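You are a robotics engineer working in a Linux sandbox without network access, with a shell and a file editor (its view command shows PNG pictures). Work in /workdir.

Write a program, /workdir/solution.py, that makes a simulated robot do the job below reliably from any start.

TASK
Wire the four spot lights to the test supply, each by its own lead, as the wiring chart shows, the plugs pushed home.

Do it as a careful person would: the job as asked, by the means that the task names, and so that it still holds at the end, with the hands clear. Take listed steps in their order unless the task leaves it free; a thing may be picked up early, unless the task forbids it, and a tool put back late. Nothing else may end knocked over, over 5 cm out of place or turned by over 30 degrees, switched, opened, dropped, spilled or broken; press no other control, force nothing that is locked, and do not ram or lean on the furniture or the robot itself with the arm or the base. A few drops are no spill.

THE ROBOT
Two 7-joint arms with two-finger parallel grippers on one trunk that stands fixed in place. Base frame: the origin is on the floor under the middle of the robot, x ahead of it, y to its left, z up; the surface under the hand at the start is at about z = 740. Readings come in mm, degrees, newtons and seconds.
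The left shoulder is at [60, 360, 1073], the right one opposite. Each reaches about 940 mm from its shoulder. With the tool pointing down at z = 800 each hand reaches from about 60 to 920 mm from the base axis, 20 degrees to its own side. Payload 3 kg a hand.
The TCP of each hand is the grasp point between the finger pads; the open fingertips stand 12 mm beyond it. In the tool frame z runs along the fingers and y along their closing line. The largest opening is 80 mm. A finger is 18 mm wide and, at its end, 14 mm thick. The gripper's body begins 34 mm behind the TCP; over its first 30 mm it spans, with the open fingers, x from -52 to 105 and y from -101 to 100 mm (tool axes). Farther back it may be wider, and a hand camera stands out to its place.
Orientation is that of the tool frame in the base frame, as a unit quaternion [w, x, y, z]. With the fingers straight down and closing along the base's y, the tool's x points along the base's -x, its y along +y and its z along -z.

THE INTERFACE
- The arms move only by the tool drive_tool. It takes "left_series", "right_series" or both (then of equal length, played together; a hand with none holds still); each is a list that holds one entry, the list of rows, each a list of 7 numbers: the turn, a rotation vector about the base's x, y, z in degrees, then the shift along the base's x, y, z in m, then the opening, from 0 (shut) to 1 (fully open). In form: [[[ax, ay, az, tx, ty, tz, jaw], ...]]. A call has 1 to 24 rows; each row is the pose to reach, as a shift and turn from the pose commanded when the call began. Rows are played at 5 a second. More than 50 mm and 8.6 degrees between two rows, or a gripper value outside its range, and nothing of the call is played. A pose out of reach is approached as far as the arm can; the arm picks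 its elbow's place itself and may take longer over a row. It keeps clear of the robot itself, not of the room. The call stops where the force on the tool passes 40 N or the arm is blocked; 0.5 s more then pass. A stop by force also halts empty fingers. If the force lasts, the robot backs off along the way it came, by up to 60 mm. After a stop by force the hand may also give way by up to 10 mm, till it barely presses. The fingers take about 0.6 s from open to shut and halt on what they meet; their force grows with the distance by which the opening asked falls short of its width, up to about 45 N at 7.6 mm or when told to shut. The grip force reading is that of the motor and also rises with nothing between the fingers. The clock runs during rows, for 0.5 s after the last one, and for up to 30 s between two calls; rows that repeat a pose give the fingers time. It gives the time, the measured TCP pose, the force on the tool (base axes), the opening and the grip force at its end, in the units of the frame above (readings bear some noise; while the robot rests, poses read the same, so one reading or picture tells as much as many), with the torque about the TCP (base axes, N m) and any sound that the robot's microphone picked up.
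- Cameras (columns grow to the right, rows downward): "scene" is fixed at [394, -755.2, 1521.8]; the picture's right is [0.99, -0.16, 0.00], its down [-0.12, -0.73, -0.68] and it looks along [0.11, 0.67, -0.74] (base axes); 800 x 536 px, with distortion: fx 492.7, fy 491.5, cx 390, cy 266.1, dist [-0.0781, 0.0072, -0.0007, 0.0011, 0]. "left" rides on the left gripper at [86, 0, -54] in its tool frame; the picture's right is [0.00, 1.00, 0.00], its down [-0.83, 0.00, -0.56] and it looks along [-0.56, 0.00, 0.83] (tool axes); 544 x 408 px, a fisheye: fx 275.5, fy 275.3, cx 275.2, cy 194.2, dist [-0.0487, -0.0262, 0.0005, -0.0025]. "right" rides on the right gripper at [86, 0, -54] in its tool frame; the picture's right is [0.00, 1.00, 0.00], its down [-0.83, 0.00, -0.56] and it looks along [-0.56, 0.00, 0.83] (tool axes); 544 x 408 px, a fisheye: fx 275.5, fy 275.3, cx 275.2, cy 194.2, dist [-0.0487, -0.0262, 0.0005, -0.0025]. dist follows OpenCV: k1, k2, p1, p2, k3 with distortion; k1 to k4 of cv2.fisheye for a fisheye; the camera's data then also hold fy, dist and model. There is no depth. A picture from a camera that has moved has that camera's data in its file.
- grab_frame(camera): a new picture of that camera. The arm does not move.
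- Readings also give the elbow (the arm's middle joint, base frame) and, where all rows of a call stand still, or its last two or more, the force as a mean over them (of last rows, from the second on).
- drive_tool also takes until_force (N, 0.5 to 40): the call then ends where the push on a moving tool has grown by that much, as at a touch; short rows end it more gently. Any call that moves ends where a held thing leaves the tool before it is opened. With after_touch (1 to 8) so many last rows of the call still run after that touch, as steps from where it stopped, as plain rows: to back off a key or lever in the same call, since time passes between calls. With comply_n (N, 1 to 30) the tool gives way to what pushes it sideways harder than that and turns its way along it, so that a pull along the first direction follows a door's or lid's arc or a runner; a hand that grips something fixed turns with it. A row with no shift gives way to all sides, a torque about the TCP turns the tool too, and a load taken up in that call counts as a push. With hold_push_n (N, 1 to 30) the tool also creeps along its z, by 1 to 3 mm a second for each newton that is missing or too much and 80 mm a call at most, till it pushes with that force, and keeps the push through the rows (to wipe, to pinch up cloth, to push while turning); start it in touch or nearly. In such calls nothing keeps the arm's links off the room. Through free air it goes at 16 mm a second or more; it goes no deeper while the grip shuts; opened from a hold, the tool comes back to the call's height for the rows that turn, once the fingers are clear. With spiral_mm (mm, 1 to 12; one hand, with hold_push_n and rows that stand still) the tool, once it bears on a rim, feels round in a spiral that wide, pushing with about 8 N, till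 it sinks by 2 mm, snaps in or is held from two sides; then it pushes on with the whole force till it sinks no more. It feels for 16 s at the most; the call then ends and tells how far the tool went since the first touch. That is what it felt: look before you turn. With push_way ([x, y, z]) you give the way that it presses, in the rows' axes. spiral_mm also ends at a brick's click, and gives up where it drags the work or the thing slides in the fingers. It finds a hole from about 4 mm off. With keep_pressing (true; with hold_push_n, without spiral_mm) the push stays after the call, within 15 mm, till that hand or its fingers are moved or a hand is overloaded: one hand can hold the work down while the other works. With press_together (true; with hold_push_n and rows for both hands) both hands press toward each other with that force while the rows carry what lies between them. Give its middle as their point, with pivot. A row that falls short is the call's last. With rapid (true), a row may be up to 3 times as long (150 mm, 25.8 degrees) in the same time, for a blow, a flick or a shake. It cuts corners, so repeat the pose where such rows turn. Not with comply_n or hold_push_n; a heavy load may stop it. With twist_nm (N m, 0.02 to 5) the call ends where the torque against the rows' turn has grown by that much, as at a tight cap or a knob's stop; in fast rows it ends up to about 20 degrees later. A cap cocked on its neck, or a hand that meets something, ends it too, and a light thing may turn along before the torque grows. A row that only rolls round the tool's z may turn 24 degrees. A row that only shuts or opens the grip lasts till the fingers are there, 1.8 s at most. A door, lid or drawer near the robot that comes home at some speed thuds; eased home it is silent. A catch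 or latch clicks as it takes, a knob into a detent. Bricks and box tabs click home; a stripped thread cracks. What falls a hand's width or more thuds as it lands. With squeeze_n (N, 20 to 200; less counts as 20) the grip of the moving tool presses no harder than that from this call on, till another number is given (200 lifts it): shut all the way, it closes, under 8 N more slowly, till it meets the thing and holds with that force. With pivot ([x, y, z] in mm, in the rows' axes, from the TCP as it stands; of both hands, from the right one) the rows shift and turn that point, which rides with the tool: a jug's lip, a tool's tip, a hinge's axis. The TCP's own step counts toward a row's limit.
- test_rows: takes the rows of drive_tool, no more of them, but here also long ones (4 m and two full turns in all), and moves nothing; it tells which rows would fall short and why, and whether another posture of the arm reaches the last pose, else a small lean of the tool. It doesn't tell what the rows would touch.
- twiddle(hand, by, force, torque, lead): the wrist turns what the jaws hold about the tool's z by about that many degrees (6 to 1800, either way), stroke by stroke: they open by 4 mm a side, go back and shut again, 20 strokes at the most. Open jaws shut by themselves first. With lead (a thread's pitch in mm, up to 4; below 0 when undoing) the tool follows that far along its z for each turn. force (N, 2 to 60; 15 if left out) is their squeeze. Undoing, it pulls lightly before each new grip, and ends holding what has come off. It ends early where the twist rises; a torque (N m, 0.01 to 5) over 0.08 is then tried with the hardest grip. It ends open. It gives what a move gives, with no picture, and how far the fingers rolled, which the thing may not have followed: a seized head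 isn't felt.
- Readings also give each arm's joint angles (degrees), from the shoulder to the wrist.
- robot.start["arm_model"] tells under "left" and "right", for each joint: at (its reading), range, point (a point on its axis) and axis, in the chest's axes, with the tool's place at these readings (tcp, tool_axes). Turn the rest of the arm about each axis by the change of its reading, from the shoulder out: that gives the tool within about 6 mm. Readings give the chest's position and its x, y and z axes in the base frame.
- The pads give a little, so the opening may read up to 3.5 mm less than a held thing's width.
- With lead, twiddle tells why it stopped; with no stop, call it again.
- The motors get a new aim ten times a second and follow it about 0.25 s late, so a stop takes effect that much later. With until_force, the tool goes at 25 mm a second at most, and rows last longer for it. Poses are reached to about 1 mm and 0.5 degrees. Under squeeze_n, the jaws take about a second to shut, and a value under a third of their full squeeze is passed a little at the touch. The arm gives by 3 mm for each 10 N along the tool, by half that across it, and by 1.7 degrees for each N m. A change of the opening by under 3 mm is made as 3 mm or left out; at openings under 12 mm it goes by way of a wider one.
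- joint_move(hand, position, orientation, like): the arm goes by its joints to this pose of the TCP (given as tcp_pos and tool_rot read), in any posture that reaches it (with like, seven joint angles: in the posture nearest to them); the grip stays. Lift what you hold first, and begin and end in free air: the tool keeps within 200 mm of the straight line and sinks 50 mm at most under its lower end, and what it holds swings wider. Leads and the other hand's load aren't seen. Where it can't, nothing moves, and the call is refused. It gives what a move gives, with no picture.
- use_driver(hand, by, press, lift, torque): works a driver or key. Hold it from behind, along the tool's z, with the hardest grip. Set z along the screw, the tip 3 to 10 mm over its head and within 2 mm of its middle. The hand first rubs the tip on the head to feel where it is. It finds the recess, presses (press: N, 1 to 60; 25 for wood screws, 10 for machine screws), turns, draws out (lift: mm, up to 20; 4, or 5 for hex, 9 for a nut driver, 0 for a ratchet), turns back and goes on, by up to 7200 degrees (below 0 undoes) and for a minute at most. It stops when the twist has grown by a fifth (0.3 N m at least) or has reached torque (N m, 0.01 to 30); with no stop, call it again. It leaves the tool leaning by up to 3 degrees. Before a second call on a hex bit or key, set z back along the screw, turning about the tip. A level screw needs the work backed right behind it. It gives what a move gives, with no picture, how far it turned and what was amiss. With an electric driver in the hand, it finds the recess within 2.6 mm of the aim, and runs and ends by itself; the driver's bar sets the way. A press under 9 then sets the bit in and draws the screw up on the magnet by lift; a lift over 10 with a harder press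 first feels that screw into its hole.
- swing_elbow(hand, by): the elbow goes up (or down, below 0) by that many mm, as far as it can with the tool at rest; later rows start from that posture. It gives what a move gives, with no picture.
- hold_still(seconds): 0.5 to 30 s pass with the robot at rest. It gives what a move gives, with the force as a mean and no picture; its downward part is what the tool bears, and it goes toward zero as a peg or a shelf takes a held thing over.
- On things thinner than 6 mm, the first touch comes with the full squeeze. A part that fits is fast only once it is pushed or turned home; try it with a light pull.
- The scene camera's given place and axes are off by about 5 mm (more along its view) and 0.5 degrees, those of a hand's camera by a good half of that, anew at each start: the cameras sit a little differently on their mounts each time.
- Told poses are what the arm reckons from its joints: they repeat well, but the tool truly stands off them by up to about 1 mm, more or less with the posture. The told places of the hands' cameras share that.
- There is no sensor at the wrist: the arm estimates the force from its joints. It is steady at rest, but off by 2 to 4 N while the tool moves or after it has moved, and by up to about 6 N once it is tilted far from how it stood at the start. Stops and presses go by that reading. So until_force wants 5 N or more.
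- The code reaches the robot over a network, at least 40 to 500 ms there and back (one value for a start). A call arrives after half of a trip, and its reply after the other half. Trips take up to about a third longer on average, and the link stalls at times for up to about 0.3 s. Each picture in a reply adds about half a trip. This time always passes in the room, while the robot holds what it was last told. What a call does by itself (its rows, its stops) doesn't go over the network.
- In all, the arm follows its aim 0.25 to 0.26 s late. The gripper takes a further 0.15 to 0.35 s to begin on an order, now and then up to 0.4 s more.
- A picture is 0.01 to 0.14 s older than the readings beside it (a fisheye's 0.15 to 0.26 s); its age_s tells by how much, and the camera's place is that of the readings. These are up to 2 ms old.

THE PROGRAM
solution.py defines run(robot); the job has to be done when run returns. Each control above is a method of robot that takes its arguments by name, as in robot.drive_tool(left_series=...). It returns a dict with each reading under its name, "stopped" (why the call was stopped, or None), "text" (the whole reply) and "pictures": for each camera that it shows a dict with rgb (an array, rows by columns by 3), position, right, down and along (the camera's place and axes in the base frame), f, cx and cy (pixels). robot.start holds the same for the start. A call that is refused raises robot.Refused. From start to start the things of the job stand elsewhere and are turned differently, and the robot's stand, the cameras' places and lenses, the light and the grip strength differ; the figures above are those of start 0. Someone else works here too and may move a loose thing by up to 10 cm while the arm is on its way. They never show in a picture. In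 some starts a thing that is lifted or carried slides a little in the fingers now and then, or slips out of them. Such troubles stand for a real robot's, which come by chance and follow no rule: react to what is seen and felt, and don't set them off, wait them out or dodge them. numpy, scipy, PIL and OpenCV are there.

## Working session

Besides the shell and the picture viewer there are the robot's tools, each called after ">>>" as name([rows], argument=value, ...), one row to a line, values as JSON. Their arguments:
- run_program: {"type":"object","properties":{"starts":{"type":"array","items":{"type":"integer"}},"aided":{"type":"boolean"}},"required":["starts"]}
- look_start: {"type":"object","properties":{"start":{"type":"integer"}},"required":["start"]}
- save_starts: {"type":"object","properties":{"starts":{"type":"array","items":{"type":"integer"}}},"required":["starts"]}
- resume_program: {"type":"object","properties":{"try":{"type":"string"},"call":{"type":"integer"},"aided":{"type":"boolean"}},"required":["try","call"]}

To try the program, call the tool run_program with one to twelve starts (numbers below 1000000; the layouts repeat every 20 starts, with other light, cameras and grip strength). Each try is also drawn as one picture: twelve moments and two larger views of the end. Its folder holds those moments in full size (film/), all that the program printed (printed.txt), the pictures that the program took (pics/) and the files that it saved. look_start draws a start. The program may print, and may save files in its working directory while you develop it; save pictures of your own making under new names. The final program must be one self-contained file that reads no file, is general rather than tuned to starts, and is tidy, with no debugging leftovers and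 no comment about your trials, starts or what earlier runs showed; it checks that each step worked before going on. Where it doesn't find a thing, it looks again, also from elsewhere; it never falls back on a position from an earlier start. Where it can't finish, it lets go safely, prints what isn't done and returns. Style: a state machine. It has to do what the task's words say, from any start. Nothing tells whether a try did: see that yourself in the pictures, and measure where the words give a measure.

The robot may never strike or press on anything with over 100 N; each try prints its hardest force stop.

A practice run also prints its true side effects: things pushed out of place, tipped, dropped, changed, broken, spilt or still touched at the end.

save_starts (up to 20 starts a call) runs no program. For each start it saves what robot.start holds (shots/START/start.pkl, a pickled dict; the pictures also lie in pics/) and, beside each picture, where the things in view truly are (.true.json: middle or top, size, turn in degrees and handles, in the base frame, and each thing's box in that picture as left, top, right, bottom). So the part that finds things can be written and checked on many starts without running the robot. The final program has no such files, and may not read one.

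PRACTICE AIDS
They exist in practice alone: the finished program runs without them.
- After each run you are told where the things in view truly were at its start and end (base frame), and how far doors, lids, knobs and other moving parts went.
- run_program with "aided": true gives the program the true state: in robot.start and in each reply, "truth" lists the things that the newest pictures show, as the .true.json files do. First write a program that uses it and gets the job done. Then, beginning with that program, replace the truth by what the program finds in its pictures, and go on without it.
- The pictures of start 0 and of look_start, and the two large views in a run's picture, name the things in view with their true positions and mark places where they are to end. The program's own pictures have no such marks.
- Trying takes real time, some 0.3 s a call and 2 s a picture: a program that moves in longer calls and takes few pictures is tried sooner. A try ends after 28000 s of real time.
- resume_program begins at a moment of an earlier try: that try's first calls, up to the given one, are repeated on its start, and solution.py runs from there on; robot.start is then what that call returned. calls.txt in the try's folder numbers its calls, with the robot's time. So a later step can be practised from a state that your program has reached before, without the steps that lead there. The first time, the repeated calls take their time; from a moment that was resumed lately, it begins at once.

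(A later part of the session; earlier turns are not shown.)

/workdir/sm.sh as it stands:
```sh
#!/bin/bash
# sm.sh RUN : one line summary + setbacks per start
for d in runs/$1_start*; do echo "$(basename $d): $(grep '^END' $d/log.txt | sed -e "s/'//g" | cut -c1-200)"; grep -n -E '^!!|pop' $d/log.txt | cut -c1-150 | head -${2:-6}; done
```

>>> run_program(starts=[132,172,171,160,161,162,163,165])

```text
start 132: the program ran to its end; ended at 583 s after 334 calls; force stops 0; side effects: none; picture: runs/025_start132/film.png
truly, at the start (base frame, mm): red lead middle [408.0, -154.0, 743.0]; red plug middle [389.0, 87.0, 747.0], turned 14.0 degrees; red plug middle [427.0, -393.0, 747.0], turned 14.0 degrees; blue lead middle [545.0, -143.0, 743.0]; blue plug middle [529.0, 85.0, 747.0], turned 22.0 degrees; blue plug middle [562.0, -372.0, 747.0], turned 23.0 degrees; yellow lead middle [341.0, -158.0, 743.0]; yellow plug middle [305.0, 80.0, 747.0], turned 16.0 degrees; yellow plug middle [377.0, -396.0, 747.0], turned 18.0 degrees; green lead middle [489.0, -50.0, 743.0]; green plug middle [473.0, 178.0, 747.0], turned 21.0 degrees; green plug middle [505.0, -278.0, 747.0], turned 18.0 degrees; green stick lamp middle [544.0, 361.0, 803.0], turned -170.0 degrees; red stick lamp middle [480.0, 361.0, 803.0], turned -130.0 degrees; wiring chart middle [805.0, -28.0, 908.0], turned -86.0 degrees; bowl guard middle [520.0, -620.0, 759.0], turned -90.0 degrees
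truly, at the end (base frame, mm): red lead middle [508.0, -57.0, 771.0]; red plug middle [560.0, 159.0, 780.0], turned -77.0 degrees; red plug middle [561.0, -278.0, 780.0], turned 93.0 degrees; blue lead middle [473.0, -28.0, 755.0]; blue plug middle [561.0, 110.0, 780.0], turned 43.0 degrees; blue plug middle [561.0, -115.0, 780.0], turned 36.0 degrees; yellow lead middle [495.0, -145.0, 776.0]; yellow plug middle [561.0, 60.0, 780.0], turned 86.0 degrees; yellow plug middle [561.0, -361.0, 780.0], turned -94.0 degrees; green lead middle [501.0, -108.0, 766.0]; green plug middle [561.0, 10.0, 780.0], turned 10.0 degrees; green plug middle [561.0, -197.0, 780.0], turned 2.0 degrees; red stick lamp middle [544.0, 425.0, 803.0], turned -10.0 degrees; guard nut middle [355.0, -605.0, 746.0], turned -90.0 degrees; fan motor middle [340.0, -700.0, 797.0], turned -82.0 degrees; bowl guard middle [520.0, -620.0, 759.0], turned -90.0 degrees
All four lamps are wired as the chart shows.

start 172: the program ran to its end; ended at 631 s after 353 calls; force stops 0; side effects: none; picture: runs/025_start172/film.png
truly, at the start (base frame, mm): red lead middle [408.0, -154.0, 743.0]; red plug middle [389.0, 86.0, 747.0], turned 14.0 degrees; red plug middle [427.0, -394.0, 747.0], turned 14.0 degrees; blue lead middle [545.0, -144.0, 743.0]; blue plug middle [529.0, 84.0, 747.0], turned 22.0 degrees; blue plug middle [562.0, -372.0, 747.0], turned 23.0 degrees; yellow lead middle [341.0, -158.0, 743.0]; yellow plug middle [305.0, 80.0, 747.0], turned 16.0 degrees; yellow plug middle [377.0, -396.0, 747.0], turned 18.0 degrees; green lead middle [489.0, -50.0, 743.0]; green plug middle [473.0, 178.0, 747.0], turned 21.0 degrees; green plug middle [505.0, -279.0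, 747.0], turned 18.0 degrees; wiring chart middle [805.0, -29.0, 908.0], turned -86.0 degrees; green stick lamp middle [544.0, 361.0, 803.0], turned -170.0 degrees; red stick lamp middle [480.0, 361.0, 803.0], turned -130.0 degrees; red stick lamp middle [544.0, 425.0, 803.0], turned -10.0 degrees
truly, at the end (base frame, mm): red lead middle [506.0, -56.0, 773.0]; red plug middle [560.0, 158.0, 780.0], turned -82.0 degrees; red plug middle [561.0, -278.0, 780.0], turned 111.0 degrees; blue lead middle [456.0, -12.0, 755.0]; blue plug middle [561.0, 110.0, 780.0], turned 20.0 degrees; blue plug middle [561.0, -115.0, 780.0], turned -50.0 degrees; yellow lead middle [499.0, -146.0, 770.0]; yellow plug middle [561.0, 60.0, 780.0], turned -78.0 degrees; yellow plug middle [561.0, -361.0, 780.0], turned 155.0 degrees; green lead middle [477.0, -105.0, 765.0]; green plug middle [561.0, 10.0, 780.0], turned 41.0 degrees; green plug middle [561.0, -197.0, 780.0], turned 143.0 degrees; red stick lamp middle [416.0, 425.0, 803.0], turned 150.0 degrees; green stick lamp middle [416.0, 361.0, 803.0], turned 30.0 degrees; green stick lamp middle [416.0, 489.0, 803.0], turned -50.0 degrees; red stick lamp middle [480.0, 425.0, 803.0], turned -90.0 degrees
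All four lamps are wired as the chart shows.

start 171: the program ran to its end; ended at 670 s after 352 calls; force stops 0; side effects: none; picture: runs/025_start171/film.png
truly, at the start (base frame, mm): red lead middle [390.0, -157.0, 743.0]; red plug middle [360.0, 82.0, 747.0], turned -82.0 degrees; red plug middle [418.0, -396.0, 747.0], turned 19.0 degrees; blue lead middle [520.0, -117.0, 744.0]; blue plug middle [545.0, 110.0, 747.0], turned 12.0 degrees; blue plug middle [499.0, -344.0, 747.0], turned 178.0 degrees; yellow lead middle [339.0, -81.0, 743.0]; yellow plug middle [378.0, 157.0, 747.0], turned 17.0 degrees; yellow plug middle [300.0, -319.0, 747.0], turned -99.0 degrees; green lead middle [513.0, -60.0, 744.0]; green plug middle [456.0, 160.0, 747.0], turned 5.0 degrees; green plug middle [562.0, -282.0, 747.0], turned 20.0 degrees; green stick lamp middle [544.0, 361.0, 803.0], turned -170.0 degrees; red stick lamp middle [480.0, 361.0, 803.0], turned -130.0 degrees; green stick lamp middle [416.0, 361.0, 803.0], turned 30.0 degrees; red stick lamp middle [544.0, 425.0, 803.0], turned -10.0 degrees
truly, at the end (base frame, mm): red lead middle [510.0, -55.0, 774.0]; red plug middle [560.0, 159.0, 780.0], turned 89.0 degrees; blue lead middle [480.0, -9.0, 762.0]; blue plug middle [561.0, 110.0, 779.0], turned 0.0 degrees; blue plug middle [561.0, -115.0, 780.0], turned -158.0 degrees; yellow lead middle [496.0, -145.0, 771.0]; yellow plug middle [560.0, 59.0, 780.0], turned 55.0 degrees; yellow plug middle [561.0, -361.0, 780.0], turned -153.0 degrees; green lead middle [453.0, -100.0, 755.0]; green plug middle [561.0, 10.0, 780.0], turned 10.0 degrees; green plug middle [561.0, -197.0, 780.0], turned 2.0 degrees; red stick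 lamp middle [416.0, 425.0, 803.0], turned 150.0 degrees; green stick lamp middle [416.0, 361.0, 803.0], turned 30.0 degrees; green stick lamp middle [416.0, 489.0, 803.0], turned -50.0 degrees; red stick lamp middle [480.0, 425.0, 803.0], turned -90.0 degrees; red stick lamp middle [480.0, 361.0, 803.0], turned -130.0 degrees
All four lamps are wired as the chart shows.

start 160: the program ran to its end; ended at 586 s after 322 calls; force stops 0; side effects: none; picture: runs/025_start160/film.png
truly, at the start (base frame, mm): red lead middle [446.0, -77.0, 743.0]; red plug middle [423.0, 163.0, 747.0], turned 31.0 degrees; red plug middle [438.0, -318.0, 747.0], turned -88.0 degrees; blue lead middle [586.0, -87.0, 743.0]; blue plug middle [596.0, 142.0, 747.0], turned 15.0 degrees; blue plug middle [577.0, -315.0, 747.0], turned 17.0 degrees; yellow lead middle [426.0, -217.0, 743.0]; yellow plug middle [443.0, 23.0, 747.0], turned 4.0 degrees; yellow plug middle [409.0, -457.0, 747.0], turned 6.0 degrees; green lead middle [515.0, -118.0, 743.0]; green plug middle [490.0, 110.0, 747.0], turned 23.0 degrees; green plug middle [541.0, -345.0, 747.0], turned 21.0 degrees; green stick lamp middle [516.0, 311.0, 803.0], turned 30.0 degrees; red stick lamp middle [580.0, 311.0, 803.0], turned -130.0 degrees; green stick lamp middle [644.0, 311.0, 803.0], turned -170.0 degrees; red stick lamp middle [516.0, 375.0, 803.0], turned 150.0 degrees
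truly, at the end (base frame, mm): red lead middle [605.0, -106.0, 771.0]; red plug middle [660.0, 108.0, 780.0], turned 83.0 degrees; red plug middle [660.0, -328.0, 780.0], turned 158.0 degrees; blue lead middle [553.0, -53.0, 754.0]; blue plug middle [660.0, 60.0, 779.0], turned 3.0 degrees; blue plug middle [661.0, -165.0, 780.0], turned -144.0 degrees; yellow lead middle [597.0, -196.0, 769.0]; yellow plug middle [661.0, 9.0, 780.0], turned 76.0 degrees; yellow plug middle [661.0, -411.0, 780.0], turned -165.0 degrees; green lead middle [577.0, -158.0, 763.0]; green plug middle [660.0, -40.0, 779.0], turned 3.0 degrees; green plug middle [661.0, -247.0, 780.0], turned 180.0 degrees; green stick lamp middle [516.0, 439.0, 803.0], turned -50.0 degrees; red stick lamp middle [516.0, 375.0, 803.0], turned 150.0 degrees; green stick lamp middle [516.0, 311.0, 803.0], turned 30.0 degrees; green stick lamp middle [580.0, 439.0, 803.0], turned 110.0 degrees
All four lamps are wired as the chart shows.

start 161: the program ran to its end; ended at 584 s after 317 calls; force stops 0; side effects: none; picture: runs/025_start161/film.png
truly, at the start (base frame, mm): red lead middle [432.0, -107.0, 743.0]; red plug middle [412.0, 133.0, 747.0], turned -115.0 degrees; red plug middle [479.0, -344.0, 747.0], turned 44.0 degrees; blue lead middle [492.0, 87.0, 743.0]; blue plug middle [456.0, 313.0, 747.0], turned 26.0 degrees; blue plug middle [527.0, -139.0, 747.0], turned 28.0 degrees; yellow lead middle [316.0, 67.0, 743.0]; yellow plug middle [320.0, 308.0, 747.0], turned 7.0 degrees; yellow plug middle [313.0, -173.0, 747.0], turned 8.0 degrees; green lead middle [426.0, 19.0, 743.0]; green plug middle [397.0, 246.0, 747.0], turned 25.0 degrees; green plug middle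 [456.0, -208.0, 747.0], turned 23.0 degrees; red stick lamp middle [480.0, 461.0, 803.0], turned -130.0 degrees; green stick lamp middle [416.0, 461.0, 803.0], turned 30.0 degrees; green stick lamp middle [544.0, 461.0, 803.0], turned -170.0 degrees; wiring chart middle [832.0, 59.0, 908.0], turned -90.0 degrees
truly, at the end (base frame, mm): red lead middle [509.0, 44.0, 771.0]; red plug middle [560.0, 259.0, 780.0], turned 85.0 degrees; blue lead middle [480.0, 93.0, 760.0]; blue plug middle [560.0, 210.0, 780.0], turned 28.0 degrees; blue plug middle [561.0, -15.0, 780.0], turned 46.0 degrees; yellow lead middle [500.0, -46.0, 773.0]; yellow plug middle [561.0, 160.0, 780.0], turned 34.0 degrees; green lead middle [452.0, 3.0, 754.0]; green plug middle [561.0, 110.0, 780.0], turned 20.0 degrees; green plug middle [561.0, -97.0, 779.0], turned -169.0 degrees; green stick lamp middle [416.0, 461.0, 803.0], turned 30.0 degrees; red stick lamp middle [480.0, 461.0, 803.0], turned -130.0 degrees; red stick lamp middle [416.0, 525.0, 803.0], turned 150.0 degrees; red stick lamp middle [480.0, 525.0, 803.0], turned -90.0 degrees; fan motor middle [340.0, -600.0, 797.0], turned -82.0 degrees; green stick lamp middle [544.0, 461.0, 803.0], turned -170.0 degrees
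All four lamps are wired as the chart shows.

start 162: the program ran to its end; ended at 569 s after 330 calls; force stops 0; side effects: none; picture: runs/025_start162/film.png
truly, at the start (base frame, mm): red lead middle [366.0, -45.0, 743.0]; red plug middle [369.0, 196.0, 747.0], turned 9.0 degrees; red plug middle [363.0, -285.0, 747.0], turned 9.0 degrees; blue lead middle [498.0, 31.0, 743.0]; blue plug middle [506.0, 259.0, 747.0], turned 15.0 degrees; blue plug middle [490.0, -198.0, 747.0], turned 17.0 degrees; yellow lead middle [309.0, 18.0, 743.0]; yellow plug middle [321.0, 258.0, 747.0], turned 5.0 degrees; yellow plug middle [297.0, -223.0, 747.0], turned 6.0 degrees; green lead middle [483.0, -125.0, 743.0]; green plug middle [536.0, 98.0, 747.0], turned 44.0 degrees; green plug middle [454.0, -352.0, 747.0], turned 21.0 degrees; wiring chart middle [810.0, -3.0, 908.0], turned -92.0 degrees; green stick lamp middle [544.0, 411.0, 803.0], turned -170.0 degrees; red stick lamp middle [480.0, 411.0, 803.0], turned -130.0 degrees; green stick lamp middle [416.0, 411.0, 803.0], turned 30.0 degrees
truly, at the end (base frame, mm): red lead middle [509.0, -5.0, 775.0]; red plug middle [560.0, 209.0, 780.0], turned 81.0 degrees; red plug middle [561.0, -228.0, 780.0], turned 159.0 degrees; blue lead middle [454.0, 44.0, 756.0]; blue plug middle [561.0, 160.0, 780.0], turned -2.0 degrees; blue plug middle [561.0, -65.0, 779.0], turned 179.0 degrees; yellow lead middle [500.0, -97.0, 772.0]; yellow plug middle [561.0, 110.0, 780.0], turned 52.0 degrees; yellow plug middle [561.0, -311.0, 779.0], turned -150.0 degrees; green lead middle [451.0, -49.0, 756.0]; green plug middle [561.0, 60.0, 779.0], turned 14.0 degrees; green plug middle [561.0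, -147.0, 780.0], turned -148.0 degrees; green stick lamp middle [544.0, 411.0, 803.0], turned -170.0 degrees; red stick lamp middle [544.0, 475.0, 803.0], turned -10.0 degrees; fan motor middle [340.0, -650.0, 797.0], turned -82.0 degrees; guard nut middle [355.0, -555.0, 746.0], turned -90.0 degrees
All four lamps are wired as the chart shows.

start 163: the program ran to its end; ended at 577 s after 334 calls; force stops 0; side effects: none; picture: runs/025_start163/film.png
truly, at the start (base frame, mm): red lead middle [417.0, -209.0, 743.0]; red plug middle [465.0, 26.0, 747.0], turned -40.0 degrees; red plug middle [369.0, -445.0, 747.0], turned 2.0 degrees; blue lead middle [373.0, -24.0, 743.0]; blue plug middle [406.0, 202.0, 747.0], turned 16.0 degrees; blue plug middle [389.0, -255.0, 747.0], turned 15.0 degrees; yellow lead middle [301.0, -40.0, 743.0]; yellow plug middle [333.0, 198.0, 747.0], turned 0.0 degrees; yellow plug middle [268.0, -279.0, 747.0], turned 2.0 degrees; green lead middle [463.0, -88.0, 743.0]; green plug middle [400.0, 132.0, 747.0], turned 31.0 degrees; green plug middle [527.0, -308.0, 747.0], turned 33.0 degrees; wiring chart middle [829.0, -12.0, 908.0], turned -89.0 degrees; green stick lamp middle [544.0, 361.0, 803.0], turned -170.0 degrees; bowl guard middle [520.0, -620.0, 759.0], turned -90.0 degrees; red stick lamp middle [480.0, 361.0, 803.0], turned -130.0 degrees
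truly, at the end (base frame, mm): red lead middle [512.0, -56.0, 772.0]; red plug middle [560.0, 159.0, 780.0], turned -61.0 degrees; red plug middle [561.0, -278.0, 780.0], turned 137.0 degrees; blue lead middle [447.0, 19.0, 757.0]; blue plug middle [560.0, 109.0, 780.0], turned 70.0 degrees; blue plug middle [560.0, -114.0, 780.0], turned 110.0 degrees; yellow lead middle [500.0, -146.0, 772.0]; yellow plug middle [561.0, 60.0, 780.0], turned -28.0 degrees; yellow plug middle [561.0, -361.0, 780.0], turned -172.0 degrees; green lead middle [454.0, -100.0, 755.0]; green plug middle [561.0, 10.0, 780.0], turned -16.0 degrees; green plug middle [561.0, -197.0, 780.0], turned 151.0 degrees; green stick lamp middle [416.0, 489.0, 803.0], turned -50.0 degrees; guard nut middle [355.0, -605.0, 746.0], turned -90.0 degrees; fan motor middle [340.0, -700.0, 797.0], turned -82.0 degrees; bowl guard middle [520.0, -620.0, 759.0], turned -90.0 degrees
All four lamps are wired as the chart shows.

start 165: the program ran to its end; ended at 560 s after 321 calls; force stops 0; side effects: none; picture: runs/025_start165/film.png
truly, at the start (base frame, mm): red lead middle [500.0, -171.0, 743.0]; red plug middle [558.0, 63.0, 747.0], turned -5.0 degrees; red plug middle [443.0, -405.0, 747.0], turned -4.0 degrees; blue lead middle [490.0, -2.0, 743.0]; blue plug middle [500.0, 227.0, 747.0], turned 15.0 degrees; blue plug middle [479.0, -230.0, 747.0], turned 16.0 degrees; yellow lead middle [339.0, -39.0, 743.0]; yellow plug middle [339.0, 202.0, 747.0], turned 36.0 degrees; yellow plug middle [339.0, -280.0, 747.0], turned 12.0 degrees; green lead middle [387.0, 44.0, 743.0]; green plug middle [338.0, 267.0, 747.0], turned 85.0 degrees; green plug middle [411.0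, -185.0, 747.0], turned 42.0 degrees; wiring chart middle [763.0, -44.0, 908.0], turned -91.0 degrees; green stick lamp middle [544.0, 411.0, 803.0], turned -170.0 degrees; red stick lamp middle [480.0, 411.0, 803.0], turned -130.0 degrees; red stick lamp middle [544.0, 475.0, 803.0], turned -10.0 degrees
truly, at the end (base frame, mm): red lead middle [515.0, -6.0, 768.0]; red plug middle [560.0, 209.0, 780.0], turned -26.0 degrees; red plug middle [561.0, -228.0, 780.0], turned -144.0 degrees; blue lead middle [453.0, 46.0, 757.0]; blue plug middle [561.0, 160.0, 780.0], turned -9.0 degrees; blue plug middle [561.0, -65.0, 780.0], turned -175.0 degrees; yellow lead middle [500.0, -96.0, 771.0]; yellow plug middle [561.0, 110.0, 780.0], turned -37.0 degrees; yellow plug middle [561.0, -311.0, 780.0], turned -178.0 degrees; green lead middle [449.0, -45.0, 757.0]; green plug middle [561.0, 60.0, 780.0], turned 9.0 degrees; green plug middle [561.0, -147.0, 780.0], turned -93.0 degrees; green stick lamp middle [416.0, 411.0, 803.0], turned 30.0 degrees; red stick lamp middle [416.0, 475.0, 803.0], turned 150.0 degrees; red stick lamp middle [480.0, 411.0, 803.0], turned -130.0 degrees; red stick lamp middle [480.0, 475.0, 803.0], turned -90.0 degrees
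All four lamps are wired as the chart shows.
```

```bash
cd /workdir && ./sm.sh 025 2>&1 | head -80 && wc -l p1.py p2.py p3.py solution.py && cat build.py
```

```text
025_start132: END t 582.5 setbacks 0 {blue: 2, green: 2, red: 1, yellow: 1} {blue: 2, green: 2, red: 1, yellow: 1} []
025_start160: END t 585.5 setbacks 0 {blue: 2, green: 1, yellow: 1, red: 1} {blue: 2, green: 1, red: 2, yellow: 1} []
025_start161: END t 583.7 setbacks 0 {blue: 1, red: 2, green: 1, yellow: 2} {blue: 2, green: 1, red: 1, yellow: 1} []
025_start162: END t 569.4 setbacks 0 {green: 2, blue: 2, red: 1, yellow: 1} {blue: 2, green: 1, red: 1, yellow: 2} []
025_start163: END t 577.3 setbacks 0 {red: 1, blue: 1, green: 1, yellow: 1} {green: 2, red: 3, blue: 1, yellow: 2} []
025_start165: END t 559.6 setbacks 0 {red: 2, blue: 2, yellow: 1, green: 1} {red: 2, blue: 1, green: 1, yellow: 1} []
025_start171: END t 669.5 setbacks 0 {blue: 2, green: 2, yellow: 1, red: 1} {green: 2, blue: 2, red: 1, yellow: 2} []
025_start172: END t 631.4 setbacks 0 {blue: 2, green: 2, red: 1, yellow: 1} {blue: 3, green: 2, red: 1, yellow: 1} []
   432 p1.py
   159 p2.py
   652 p3.py
  1265 solution.py
  2508 total
import sys
dbg=len(sys.argv)>1 and sys.argv[1]=='dbg'
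parts=sys.argv[2:] or ['p1.py','p2.py','p3.py']
s=''.join(open(f).read() for f in parts)
if dbg: s+='\n\n'+open('dbg.py').read()
else: s=''.join(l for l in s.splitlines(True) if '#DBG' not in l)
open('solution.py','w').write(s); compile(s,'solution.py','exec'); print(len(s.splitlines()),'lines')
```

```bash
cd /workdir && cat p1.py
```

```text
"""Wire four spot lights to the test supply as the wiring chart shows.

The left hand serves the supply and the right hand the lamps, one at a time.
Lengths are in mm and angles in degrees, in the robot's base frame.
"""
from collections import Counter, defaultdict, namedtuple
from enum import Enum, auto
from functools import cached_property
from itertools import product

import cv2
import numpy as np
from scipy.optimize import least_squares
from scipy.spatial.transform import Rotation

UP = np.array([0.0, 0.0, 1.0])
TABLE_Z = 740.0
SOCKET_Z = TABLE_Z + 40.0

# A plug is a square bar with a pin in front and a strain relief behind.
PLUG_HALF = np.array([14.0, 7.0, 7.0])
PIN_LENGTH = 10.0
RELIEF_LENGTH = 10.0
RELIEF_RADIUS = 3.4
LYING_Z = TABLE_Z + PLUG_HALF[2]

# Hue of each lead and its tolerance.
HUES = {"red": (2, 20), "yellow": (47, 18), "green": (130, 32), "blue": (221, 28)}

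# Per row of sockets: their pitch, and the housing's overhang, depth and height.
Housing = namedtuple("Housing", "pitch overhang depth height")
SUPPLY = Housing(50.0, 38.0, 130.0, 90.0)
LAMPS = Housing(82.0, 30.0, 60.0, 117.0)

SURE_MISFIT = 0.26
PLUG_MISFIT = 0.35
SEATED_MISFIT = 0.6
CORNERS = np.array(list(product((-1, 1), repeat=3)), float)


def along(heading):
    """The level unit vector with this heading."""
    angle = np.radians(heading)
    return np.array([np.cos(angle), np.sin(angle), 0.0])


def wrap(angle, middle=0.0):
    return (angle - middle + 180.0) % 360.0 - 180.0 + middle


def attitude(heading, pitch=0.0):
    """Axes whose x points along the heading, raised by the pitch."""
    return Rotation.from_euler("ZY", [heading, -pitch], degrees=True).as_matrix()


def ramp(value, low, high):
    return np.clip((value - low) / (high - low), 0.0, 1.0)


def blur(image, sigma):
    return cv2.GaussianBlur(np.asarray(image, np.float32), (0, 0), sigma)


class Row:
    """Four sockets in a line. Plugs go in along the heading; socket 0 is the leftmost."""

    def __init__(self, housing, middle, heading):
        self.housing = housing
        self.middle = np.array(middle, float)
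        self.heading = float(heading)
        self.inward = along(heading)
        self.left = along(heading + 90.0)
        self.offsets = housing.pitch * np.array([1.5, 0.5, -0.5, -1.5])
        self.sockets = self.middle + self.offsets[:, None] * self.left

    def point(self, out, left, z):
        """The point so far out from the face and left of the middle, at height z."""
        place = self.middle - out * self.inward + left * self.left
        return np.array([place[0], place[1], z])

    def local(self, points):
        """The inverse of point()."""
        rel = np.asarray(points, float) - self.middle
        return -rel @ self.inward, rel @ self.left, rel[..., 2] + self.middle[2]


class View:
    """A picture of a hand's fisheye camera; mount is the camera's shift and turn on its seat."""

    def __init__(self, picture, mount=(0.0,) * 6):
        self.picture = picture
        u, _, vt = np.linalg.svd(np.array([picture[k] for k in ("right", "down", "along")], float).T)
        self.origin = np.array(picture["position"], float) + u @ vt @ np.asarray(mount[:3])
        self.axes = u @ vt @ Rotation.from_rotvec(mount[3:], degrees=True).as_matrix()
        self.focal = np.array([picture["f"], picture.get("fy", picture["f"])])
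        self.centre = np.array([picture["cx"], picture["cy"]])

    def project(self, points):
        q = (np.asarray(points, float) - self.origin) @ self.axes
        radius = np.hypot(q[..., 0], q[..., 1]) + 1e-9
        angle = np.arctan2(radius, q[..., 2])
        bent = angle * np.polyval([*self.picture["dist"][3::-1], 1.0], angle ** 2)
        bent = np.where(angle < 1.1, bent, 9.0)
        return q[..., :2] * (bent / radius)[..., None] * self.focal + self.centre

    def sample(self, image, points, outside=0.0):
        """The image's values at a 2-D grid of points in space."""
        pixels = self.project(points).astype(np.float32)
        return cv2.remap(image, pixels[..., 0], pixels[..., 1], cv2.INTER_LINEAR, borderValue=(outside,) * 4)

    def shows(self, points):
        """Whether each point of a grid is in the picture and ahead of the fingers."""
        q = (points - self.origin) @ self.axes
        return (self.sample(np.ones_like(self.grey), points) > 0.5) & (q[..., 1] < 0.27 * q[..., 2])

    @cached_property
    def rgb(self):
        """The picture, smoothed, with the grey of the room made neutral and brought to 100."""
        image = blur(self.picture["rgb"], 0.7)
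        some = image[::4, ::4].reshape(-1, 3)
        some = some[some.min(1) > 0.6 * np.percentile(some.min(1), 70)]
        cast = np.median(some / some.mean(1, keepdims=True), axis=0)
        return (image * (100.0 / np.median(some) / cast)).astype(np.float32)

    @cached_property
    def grey(self):
        return np.asarray(self.picture["rgb"], np.float32).mean(2)

    @cached_property
    def colours(self):
        """For each lead, how surely each pixel has its colour, from 0 to 1."""
        hue = cv2.cvtColor(self.rgb, cv2.COLOR_RGB2HSV)[..., 0]
        top = self.rgb.max(2)
        vivid = ramp((top - self.rgb.min(2)) / (top + 14.0), 0.17, 0.37)
        return {name: (vivid * ramp(abs(wrap(hue - mid)), width + 6, width)).astype(np.float32)
                for name, (mid, width) in HUES.items()}


# ---------------------------------------------------------------- sockets

def grid(origin, down, across, rows, columns):
    """Points origin + row * down + column * across."""
    return (np.asarray(origin, float) + np.asarray(rows, float)[:, None, None] * down
            + np.asarray(columns, float)[None, :, None] * across)


def dark_spots(view, points):
    """How much each point looks like a dark hole in a plain upright face."""
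    image = np.log(blur(view.grey, 0.5) + 8.0)
    around = np.array([view.sample(image, points + 6.5 * np.array([0.0, np.cos(a), np.sin(a)]), np.nan)
                       for a in np.arange(8) * np.pi / 4])
    contrast = around.min(0) - view.sample(image, points, np.nan) - 0.5 * np.ptp(around, axis=0)
    return np.clip(np.nan_to_num(contrast), 0.0, 0.4)


def guess_rows(views, housing, taken=None):
    """The likeliest places of a row of sockets, best first."""
    xs, ys = np.arange(430.0, 820.0), np.arange(-680.0, 480.0)
    points = grid(SOCKET_Z * UP, along(0), along(90), xs, ys)
    spots = sum(cv2.dilate(dark_spots(view, points), np.ones((7, 5), np.uint8)) for view in views)
    spots = np.sqrt(blur(spots, 2.0))
    if taken is not None:
        spots[abs(taken.local(points)[1]) < taken.offsets[0] + taken.housing.overhang] = 0.0
    headings = np.arange(-16.0, 16.5, 1.0)
    scores = np.array([sum(np.roll(spots, np.round(-s[:2]).astype(int), (0, 1))
                           for s in Row(housing, np.zeros(3), heading).sockets) for heading in headings])
    rows = []
    for _ in range(2):
        k, i, j = np.unravel_index(scores.argmax(), scores.shape)
        if scores[k, i, j] > 0.8:
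            rows.append(Row(housing, points[i, j], headings[k]))
        scores[:, max(i - 25, 0):i + 25, max(j - 25, 0):j + 25] = 0.0
    return rows


def spot_socket(view, row, place, reach):
    """The pixel of the socket near a place, seen as a dark disc or a light ring, or None."""
    step, half = 1.0 / 3.0, 20
    radius = np.hypot(*np.meshgrid(*[np.arange(-half, half + 1) * step] * 2))
    count = int(reach / step) + half
    ticks = np.arange(-count, count + 1) * step
    patch = view.sample(view.grey, grid(place, UP, row.left, ticks, ticks), np.nan)
    if np.isnan(patch).mean() > 0.5:
        return None
    patch = np.nan_to_num(patch, nan=np.nanmedian(patch))
    match = np.maximum(*[cv2.matchTemplate(blur(patch, 1.0), blur(shape, 1.8), cv2.TM_CCOEFF_NORMED)
                         for shape in (radius > 3.3, abs(radius - 3.7) < 0.6)])
    _, best, _, (j, i) = cv2.minMaxLoc(match)
    if best < 0.7 or min(i, j) == 0 or max(i, j) == len(match) - 1:
        return None
    weight = np.maximum(match[i - 1:i + 2, j - 1:j + 2] - match[i - 1:i + 2, j - 1:j + 2].min(), 1e-6)
    di, dj = [weight.sum(axis) @ [-step, 0.0, step] / weight.sum() for axis in (1, 0)]
    return view.project(place + (ticks[i + half] + di) * UP + (ticks[j + half] + dj) * row.left)


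def calibrate(pictures, row):
    """Fit the row and the camera's mount to the sockets seen from several sides; None if they disagree."""
    state = np.r_[np.zeros(6), row.middle, row.heading]
    for reach in (13.0, 24.0, 10.0, 4.0):
        seen = []
        for picture in pictures:
            view = View(picture, state[:6])
            pixels = [spot_socket(view, row, place, reach) for place in row.sockets]
            seen += [(picture, k, pixel) for k, pixel in enumerate(pixels) if pixel is not None]
        if len(seen) < 6:
            return None

        def misfit(trial):
            sockets = Row(row.housing, trial[6:9], trial[9]).sockets
            errors = [(View(picture, trial[:6]).project(sockets[k]) - pixel) / 0.7 for picture, k, pixel in seen]
            return np.concatenate([*errors, trial[:3] / [3.0, 3.0, 4.5], trial[3:6] / 0.35, [trial[8] - SOCKET_Z]])

        fit = least_squares(misfit, state, loss="cauchy", f_scale=2.0)
        state = fit.x
        row = Row(row.housing, state[6:9], state[9])
    good = np.hypot(*fit.fun[:2 * len(seen)].reshape(-1, 2).T) < 2.5
    counts = np.bincount([k for (_, k, _), ok in zip(seen, good) if ok], minlength=4)
    log("calibrate", len(seen), counts, state.round(2), np.sqrt(np.mean(fit.fun[:2 * len(seen)] ** 2)).round(2))  #DBG
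    return (row, state[:6]) if counts.min() >= 2 and counts.sum() >= 10 else None


# ---------------------------------------------------------------- chart and lamps

def name_finishes(shades):
    """Which of four RGB shades is gold, black, silver and white; None if that is unclear."""
    shades = np.array(shades, float)
    warmth = (shades[:, 0] - shades[:, 2]) / (shades.max(1) + 14.0)
    gold = int(warmth.argmax())
    light = shades.mean(1)
    black, silver, white = [k for k in np.argsort(light) if k != gold]
    log("finishes", shades.round().astype(int).tolist())  #DBG
    if warmth[gold] < 0.25 or light[silver] < 1.15 * light[black] or light[white] < 1.08 * light[silver]:
        return None
    names = {gold: "gold", black: "black", silver: "silver", white: "white"}
    return [names[k] for k in range(4)]


def read_lamps(views, lamps):
    """The finish of each lamp, from the left, told by its rim and its face."""
    turn = np.array([along(a) for a in np.arange(0, 360, 10)])
    shades = []
    for offset in lamps.offsets:
        rim = lamps.point(-30.0, offset, TABLE_Z + LAMPS.height) + 27.0 * turn[None]
        face = grid(lamps.point(0.0, offset, TABLE_Z), UP, lamps.left, np.arange(22, 34, 2), np.arange(-18, 19, 3))
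        shade = np.zeros(3)
        for part, weight in ((face, 0.8), (rim, 0.2)):
            seen = np.array([np.median(view.sample(view.rgb, part, np.nan).reshape(-1, 3), 0) for view in views])
            if np.isnan(seen).all():
                return None
            shade += weight * np.nanmedian(seen, axis=0)
        shades.append(shade)
    return name_finishes(shades)


def find_bar(mask):
    """The left and right end (column, row) of the longest thin level bar in a mask, or None."""
    count, labels, stats, _ = cv2.connectedComponentsWithStats(mask.astype(np.uint8))
    for label in 1 + np.argsort(-stats[1:count, cv2.CC_STAT_WIDTH])[:3]:
        part = labels == label
        thickness = part.sum(0)
        columns = np.flatnonzero((thickness > 0) & (thickness < 1.7 * np.median(thickness[thickness > 0])))
        if len(columns) > 80 and np.median(thickness[columns]) < 0.16 * len(columns):
            rows = np.arange(len(part)) @ part[:, columns] / thickness[columns]
            line = np.polyfit(columns, rows, 1)
            if np.std(rows - np.polyval(line, columns)) < 2.0:
                return np.array([[c, np.polyval(line, c)] for c in columns[[0, -1]]])
    return None


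def read_chart(view, lamps):
    """For outputs A to D, the lead's colour and the lamp's finish; None if the chart is not read.

    Each line of the chart is a bar in the lead's colour that ends at a swatch of the lamp's finish.
    """
    points = grid(lamps.point(-215.0, 500.0, 1080.0), -UP, -lamps.left, np.arange(300), np.arange(750))
    image = view.sample(view.rgb, points)
    lines = []
    for colour, sure in view.colours.items():
        bar = find_bar(view.sample(sure, points) > 0.4)
        if bar is None:
            return None
        swatch = bar[1] + 0.13 * (bar[1] - bar[0])
        shade = np.median(cv2.getRectSubPix(image, (11, 11), tuple(map(float, swatch))).reshape(-1, 3), 0)
        lines.append((bar[:, 1].mean(), colour, shade, np.ptp(bar[:, 0])))
    heights, colours, shades, lengths = zip(*sorted(lines, key=lambda line: line[0]))
    finishes = name_finishes(shades)
    if finishes is None or np.diff(heights).min() < 15 or min(lengths) < 0.7 * max(lengths):
        return None
    return list(zip(colours, finishes))


# ---------------------------------------------------------------- plugs

Plug = namedtuple("Plug", "colour centre heading misfit view")


def outline_distance(view, pixels, centre, axes):
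    """How far each pixel lies outside the outline of a plug's body and relief, in mm at the plug."""
    scale = view.focal[0] / np.linalg.norm(centre - view.origin)
    corners = view.project(centre + (CORNERS * (PLUG_HALF - 0.4)) @ axes.T)
    hull = corners[cv2.convexHull(corners.astype(np.float32), returnPoints=False)[:, 0]]
    edges = np.roll(hull, -1, axis=0) - hull
    normals = edges[:, ::-1] * [1.0, -1.0] / (np.linalg.norm(edges, axis=1, keepdims=True) + 1e-9)
    body = (pixels @ normals.T - (hull * normals).sum(1)).max(1)
    root, end = view.project(centre - np.outer([PLUG_HALF[0], PLUG_HALF[0] + RELIEF_LENGTH], axes[:, 0]))
    share = np.clip((pixels - root) @ (end - root) / ((end - root) @ (end - root) + 1e-9), 0.0, 1.0)
    relief = np.linalg.norm(pixels - root - share[:, None] * (end - root), axis=1)
    return np.minimum(body / scale, relief / scale - RELIEF_RADIUS + 0.6 * share)


def foreign(view, colour):
    """How surely each pixel shows another lead than this one."""
    return np.max([sure for name, sure in view.colours.items() if name != colour], axis=0)


def fit_outline(view, colour, place, spread):
    """Fit a plug to the pixels of its colour; place(offsets) gives its centre and axes.

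    Returns the offsets, each expected within its spread, and the share of the outline that is amiss;
    that share grows if the colour spills far over the outline, as on a larger thing.
    """
    centre, axes = place(np.zeros(len(spread)))
    size = view.grey.shape[::-1]
    outline = view.project(centre + (CORNERS * PLUG_HALF) @ axes.T)
    if (outline < 0).any() or (outline >= size).any():
        return np.zeros(len(spread)), 1.0
    scale = view.focal[0] / np.linalg.norm(centre - view.origin)
    stride = max(1, int(scale / 1.3))
    ticks = np.arange(-int(36 * scale), int(36 * scale) + 1, stride)
    pixels = np.round(view.project(centre)).astype(int) + np.stack(np.meshgrid(ticks, ticks), -1).reshape(-1, 2)
    pixels = pixels[((pixels >= 0) & (pixels < size)).all(1)]
    pixels = pixels[outline_distance(view, pixels, centre, axes) < 9.0]
    own = view.colours[colour][pixels[:, 1], pixels[:, 0]]
    weight = 1.0 - 0.9 * blur(foreign(view, colour), 1.0)[pixels[:, 1], pixels[:, 0]]

    def drawn(state):
        distance = outline_distance(view, pixels, *place(state[1:])) - 2.0 * np.tanh(state[0] / 2.0) / scale
        return 0.5 - 0.5 * np.tanh(distance / max(0.7, 1.0 / scale)), distance

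    def errors(state):
        return np.r_[weight * (drawn(state)[0] - own) * stride / scale, state / np.r_[1.0, spread]]

    state = least_squares(errors, np.zeros(len(spread) + 1), xtol=1e-3, ftol=1e-4, max_nfev=30).x
    model, distance = drawn(state)
    amiss = (weight * abs(model - own))[distance < 4.0].sum() / (model.sum() + 1e-6)
    spill = own[distance > 4.0].sum() / max(np.count_nonzero(distance > 4.0), 1)
    return state[1:], amiss + 2.0 * max(spill - 0.15, 0.0)


def fit_lying(view, colour, centre, heading):
    def place(offsets):
        return np.array([centre[0] + offsets[0], centre[1] + offsets[1], LYING_Z]), attitude(heading + offsets[2])

    offsets, misfit = fit_outline(view, colour, place, [8.0, 8.0, 30.0])
    return Plug(colour, place(offsets)[0], heading + offsets[2], misfit, view)


def distinct(plugs):
    """The plugs, best fit first, without the poorer fits of the same plug."""
    kept = []
    for plug in sorted(plugs, key=lambda fit: fit.misfit):
        if all(other.colour != plug.colour or np.linalg.norm(plug.centre - other.centre) > 20.0 for other in kept):
            kept.append(plug)
    return kept


def find_plugs(view, colour, points):
    """The plugs of a colour that lie on the table within a 1 mm grid of points, best first."""
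    own = view.sample(view.colours[colour], points)
    mass = blur(own, 4.0)
    mass *= 1.0 + 0.7 * (mass > 0.35) * blur(view.sample(foreign(view, colour), points), 4.0)
    mass[blur(own, 14.0) > 0.7] = 0.0
    plugs = []
    for _ in range(5):
        i, j = np.unravel_index(mass.argmax(), mass.shape)
        if mass[i, j] < 0.7:
            break
        cv2.circle(mass, (int(j), int(i)), 18, 0.0, -1)

        def filled(heading):
            bar = grid(points[i, j], along(heading), along(heading + 90), np.arange(-14, 15, 2), np.arange(-5, 6, 2))
            return view.sample(view.colours[colour], bar).sum()

        heading = max(range(0, 180, 10), key=filled)
        first = fit_lying(view, colour, points[i, j], heading)
        if first.misfit < 0.6:
            plugs.append(min((fit_lying(view, colour, first.centre, first.heading + turn) for turn in (0, 180)),
                             key=lambda fit: fit.misfit))
    return distinct([plug for plug in plugs if plug.misfit < PLUG_MISFIT])


def fit_seated(view, colour, row, index):
    """How far a plug stands out of its socket, or None if it is not seen there."""
    def place(offsets):
        centre = row.sockets[index] - (PLUG_HALF[0] + start + offsets[0]) * row.inward + offsets[1] * row.left
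        return centre, attitude(row.heading)

    fits = []
    for start in (0.0, 7.0):
        offsets, misfit = fit_outline(view, colour, place, [8.0, 1.0])
        fits.append((misfit, start + offsets[0]))
    misfit, proud = min(fits)
    log("seated", colour, "proud %.1f misfit %.2f" % (proud, misfit), near_truth(colour, row.sockets[index] - (14 + proud) * row.inward))  #DBG
    return proud if misfit < SEATED_MISFIT else None


def measure_held(view, colour, centre, heading):
    """The centre and the pitch of a plug in the fingers, or None if it is not seen near that centre.

    Along its top, the plug turns darker at the front edge and ends at the foot of the front face.
    The more it hangs its nose, the shorter that face looks. Its known width tells how far the colour bleeds.
    """
    step, forward, left = 0.25, along(heading), along(heading + 90.0)
    strip = grid(centre + PLUG_HALF[2] * UP, forward, left, np.arange(5.0, 36.0, step), [-5, -4, 4, 5])
    own = view.sample(view.colours[colour], strip).reshape(-1, 2, 2).mean(2).min(1)
    runs = np.flatnonzero(np.diff(np.r_[0, own > 0.2, 0])).reshape(-1, 2)
    first, foot = max(runs, key=np.ptp, default=(0, 0))
    if (foot - first) * step < 4.0 or foot == len(strip):
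        return None
    light = blur(view.sample(view.rgb, strip).mean(1).max(1)[:, None], 2.0)[:, 0]
    edge = first + int(np.argmin(np.gradient(light)[first:foot - 7]))
    across = grid(strip[(edge + 2 * foot) // 3].mean(0), forward, left, [-0.5, 0.0, 0.5], np.arange(-9.0, 9.0, 0.1))
    inside = np.flatnonzero(view.sample(view.colours[colour], across).mean(0) > 0.2)
    if light[max(edge - 6, 0)] < 1.4 * light[edge + 6] or len(inside) == 0:
        return centre, 0.0
    bleed = np.clip(0.05 * np.ptp(inside) - PLUG_HALF[1], -1.3, 0.3)
    sight = view.origin - strip[foot].mean(0)
    steep = np.arcsin(sight[2] / np.linalg.norm(sight))
    face = ((foot - edge) * step - bleed) * np.sin(steep) / (2.0 * PLUG_HALF[2])
    pitch = np.clip(1.2 * np.degrees(steep - np.arccos(min(face, 1.0))), -16.0, 5.0)
    log("held", colour, "ahead %.1f pitch %.1f bleed %.2f" % (edge * step - 9, pitch, bleed), near_truth(colour, centre))  #DBG
    return strip[edge].mean(0) - attitude(heading, pitch) @ (PLUG_HALF * [1.0, 0.0, 1.0]), pitch
```

```bash
cd /workdir && cat p2.py
```

```text
# ---------------------------------------------------------------- hands

class Setback(Exception):
    """A step did not work out."""


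# The tool's place, the heading of its camera side, and how far its fingers lean that way.
Pose = namedtuple("Pose", "position heading tilt")


SHOULDER = np.array([60.0, 360.0, 1073.0])
CAMERA = np.array([86.0, 0.0, -54.0])
WRIST_TO_TCP = 210.0

# Nearer to the shoulder than the easy reach, the wrist makes the elbow leave its place.
LEAST_REACH = 255.0
EASY_REACH = 325.0

# The headings that the left wrist can take; the right one's are mirrored.
MID_HEADING = 100.0
HEADING_SWING = 135.0

TOUCH_FORCE = 8.0
PULL_FORCE = 14.0
PUSH_FORCE = 23.0
LIGHT_SQUEEZE = 20.0
FULL_SQUEEZE = 200.0


def tool_axes(pose):
    return attitude(pose.heading, pose.tilt) * [1.0, -1.0, -1.0]


def shifted(pose, shift):
    return pose._replace(position=pose.position + shift)


def raised(pose, z):
    return pose._replace(position=np.array([*pose.position[:2], z]))


def between(start, end, step):
    """Poses from start (left out) to end, at most a step and 7.5 degrees apart."""
    turn = np.hypot(end.heading - start.heading, end.tilt - start.tilt)
    count = max(1, int(np.ceil(max(np.linalg.norm(end.position - start.position) / step, turn / 7.5))))
    return [Pose(*(a + (b - a) * k / count for a, b in zip(start, end))) for k in range(1, count + 1)]


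class Hand:
    """One arm with its gripper and camera. side is +1 for the left and -1 for the right."""

    def __init__(self, robot, name):
        self.robot = robot
        self.name = name
        self.side = 1 if name == "left" else -1
        self.shoulder = SHOULDER * [1.0, self.side, 1.0]
        self.mount = np.zeros(6)
        self.opening = 80.0
        self.take(robot.start)

    def take(self, reply):
        """Take over the readings of a reply."""
        self.reply = reply
        self.position = np.array(reply[self.name + "_tcp_pos"], float)
        self.axes = Rotation.from_quat(np.roll(reply[self.name + "_tool_rot"], -1)).as_matrix()
        self.aim = self.position, Rotation.from_matrix(self.axes)
        self.gap = reply[self.name + "_finger_gap"]
        self.joints = np.array(reply[self.name + "_joint angles"], float)
        self.elbow = np.array(reply[self.name + "_elbow"], float)
        heading = wrap(np.degrees(np.arctan2(self.axes[0, 1], -self.axes[1, 1])), 110.0 * self.side)
        self.pose = Pose(self.position, heading, np.degrees(np.arcsin(self.axes[2, 0])))

    def heard(self, sound):
        return any(sound in line for line in self.reply["text"].splitlines() if line.startswith("heard"))

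    def is_at(self, pose):
        askew = Rotation.from_matrix(self.axes.T @ tool_axes(pose)).magnitude()
        return np.linalg.norm(self.position - pose.position) < 3.5 and askew < np.radians(2.5)

    def reach(self, pose):
        """How far the wrist is from the shoulder in a pose."""
        return np.linalg.norm(pose.position - WRIST_TO_TCP * tool_axes(pose)[:, 2] - self.shoulder)

    def can_take(self, pose):
        """Whether a pose is within the turn of the wrist and the fold of the elbow."""
        return abs(pose.heading - MID_HEADING * self.side) <= HEADING_SWING and self.reach(pose) > LEAST_REACH

    def drive(self, rows, **options):
        rows = [[*map(float, row), float(self.opening / 80.0)] for row in rows]
        self.take(self.robot.drive_tool(**{self.name + "_series": [rows]}, **options))
        trace(self, options)  #DBG

    def move(self, *stations, step=40.0, **options):
        """Go through the stations; tells whether the last one was reached without a stop."""
        path = [pose for start, end in zip((self.pose, *stations), stations) for pose in between(start, end, step)]
        for first in range(0, len(path), 24):
            part = path[first:first + 24]
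            place, turn = self.aim
            self.drive([[*(Rotation.from_matrix(tool_axes(pose)) * turn.inv()).as_rotvec(degrees=True),
                         *(pose.position - place) / 1000.0] for pose in part], **options)
            if self.reply["stopped"] or not self.is_at(part[-1]):
                return False
            self.aim = (self.position + part[-1].position) / 2.0, self.aim[1]
        return True

    def go(self, *stations, **options):
        if not self.move(*stations, **options):
            raise Setback(f"the {self.name} hand did not get through")

    def feel_to(self, pose):
        """Go to a pose slowly, and no farther than a touch."""
        self.move(pose, step=20.0, until_force=TOUCH_FORCE + 2.0)
        if not self.is_at(pose):
            raise Setback(f"the {self.name} hand touched something")

    def grip(self, opening, **options):
        """Set the fingers' opening with the tool at rest."""
        self.opening = opening
        aim = self.aim
        self.drive([[0.0] * 6] * 2, **options)
        if not self.reply["stopped"]:
            self.aim = aim

    def at_ease(self):
        """Whether the elbow stands well out to its side and the wrist has not flipped over."""
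        outside = self.side * np.cross(self.position - self.shoulder, self.elbow - self.shoulder)[2] > 0.0
        return outside and 44.0 < self.joints[1] < 80.0 and self.joints[5] > 8.0 and abs(self.joints[4]) < 110.0

    def travel(self, pose):
        """Go to a pose high in free air and arrive at ease, if need be by a move of the joints.

        With the elbow out, neither the shoulder nor the wrist comes near the straight pose in which it winds up.
        """
        ahead, aside, _ = pose.position - self.shoulder
        swing = -self.side * np.degrees(np.arctan2(aside, ahead))
        easy = np.array([swing - 100.0, 58.0, 108.0, 150.0, -68.0, 85.0, swing + self.side * pose.heading - 125.0])
        if self.joints[5] < 8.0 or abs(self.joints[4]) > 140.0:
            self.move(self.pose._replace(position=pose.position))
        elif self.move(pose) and self.at_ease():
            return
        if self.reply["stopped"] and "force" in self.reply["stopped"]:
            raise Setback(f"the {self.name} hand met something")
        turn = np.roll(Rotation.from_matrix(tool_axes(pose)).as_quat(), 1)
        self.take(self.robot.joint_move(hand=self.name, position=pose.position.tolist(),
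                                        orientation=turn.tolist(), like=easy.tolist()))
        trace(self, "joint_move")  #DBG
        if not self.is_at(pose):
            self.go(pose)

    def look(self):
        """A picture, taken once the arm has come to rest."""
        aim = self.aim
        self.take(self.robot.hold_still(seconds=0.5))
        self.aim = aim
        reply = self.robot.grab_frame(camera=self.name)
        shot(self, reply)  #DBG
        return View(reply["pictures"][self.name], self.mount)
```

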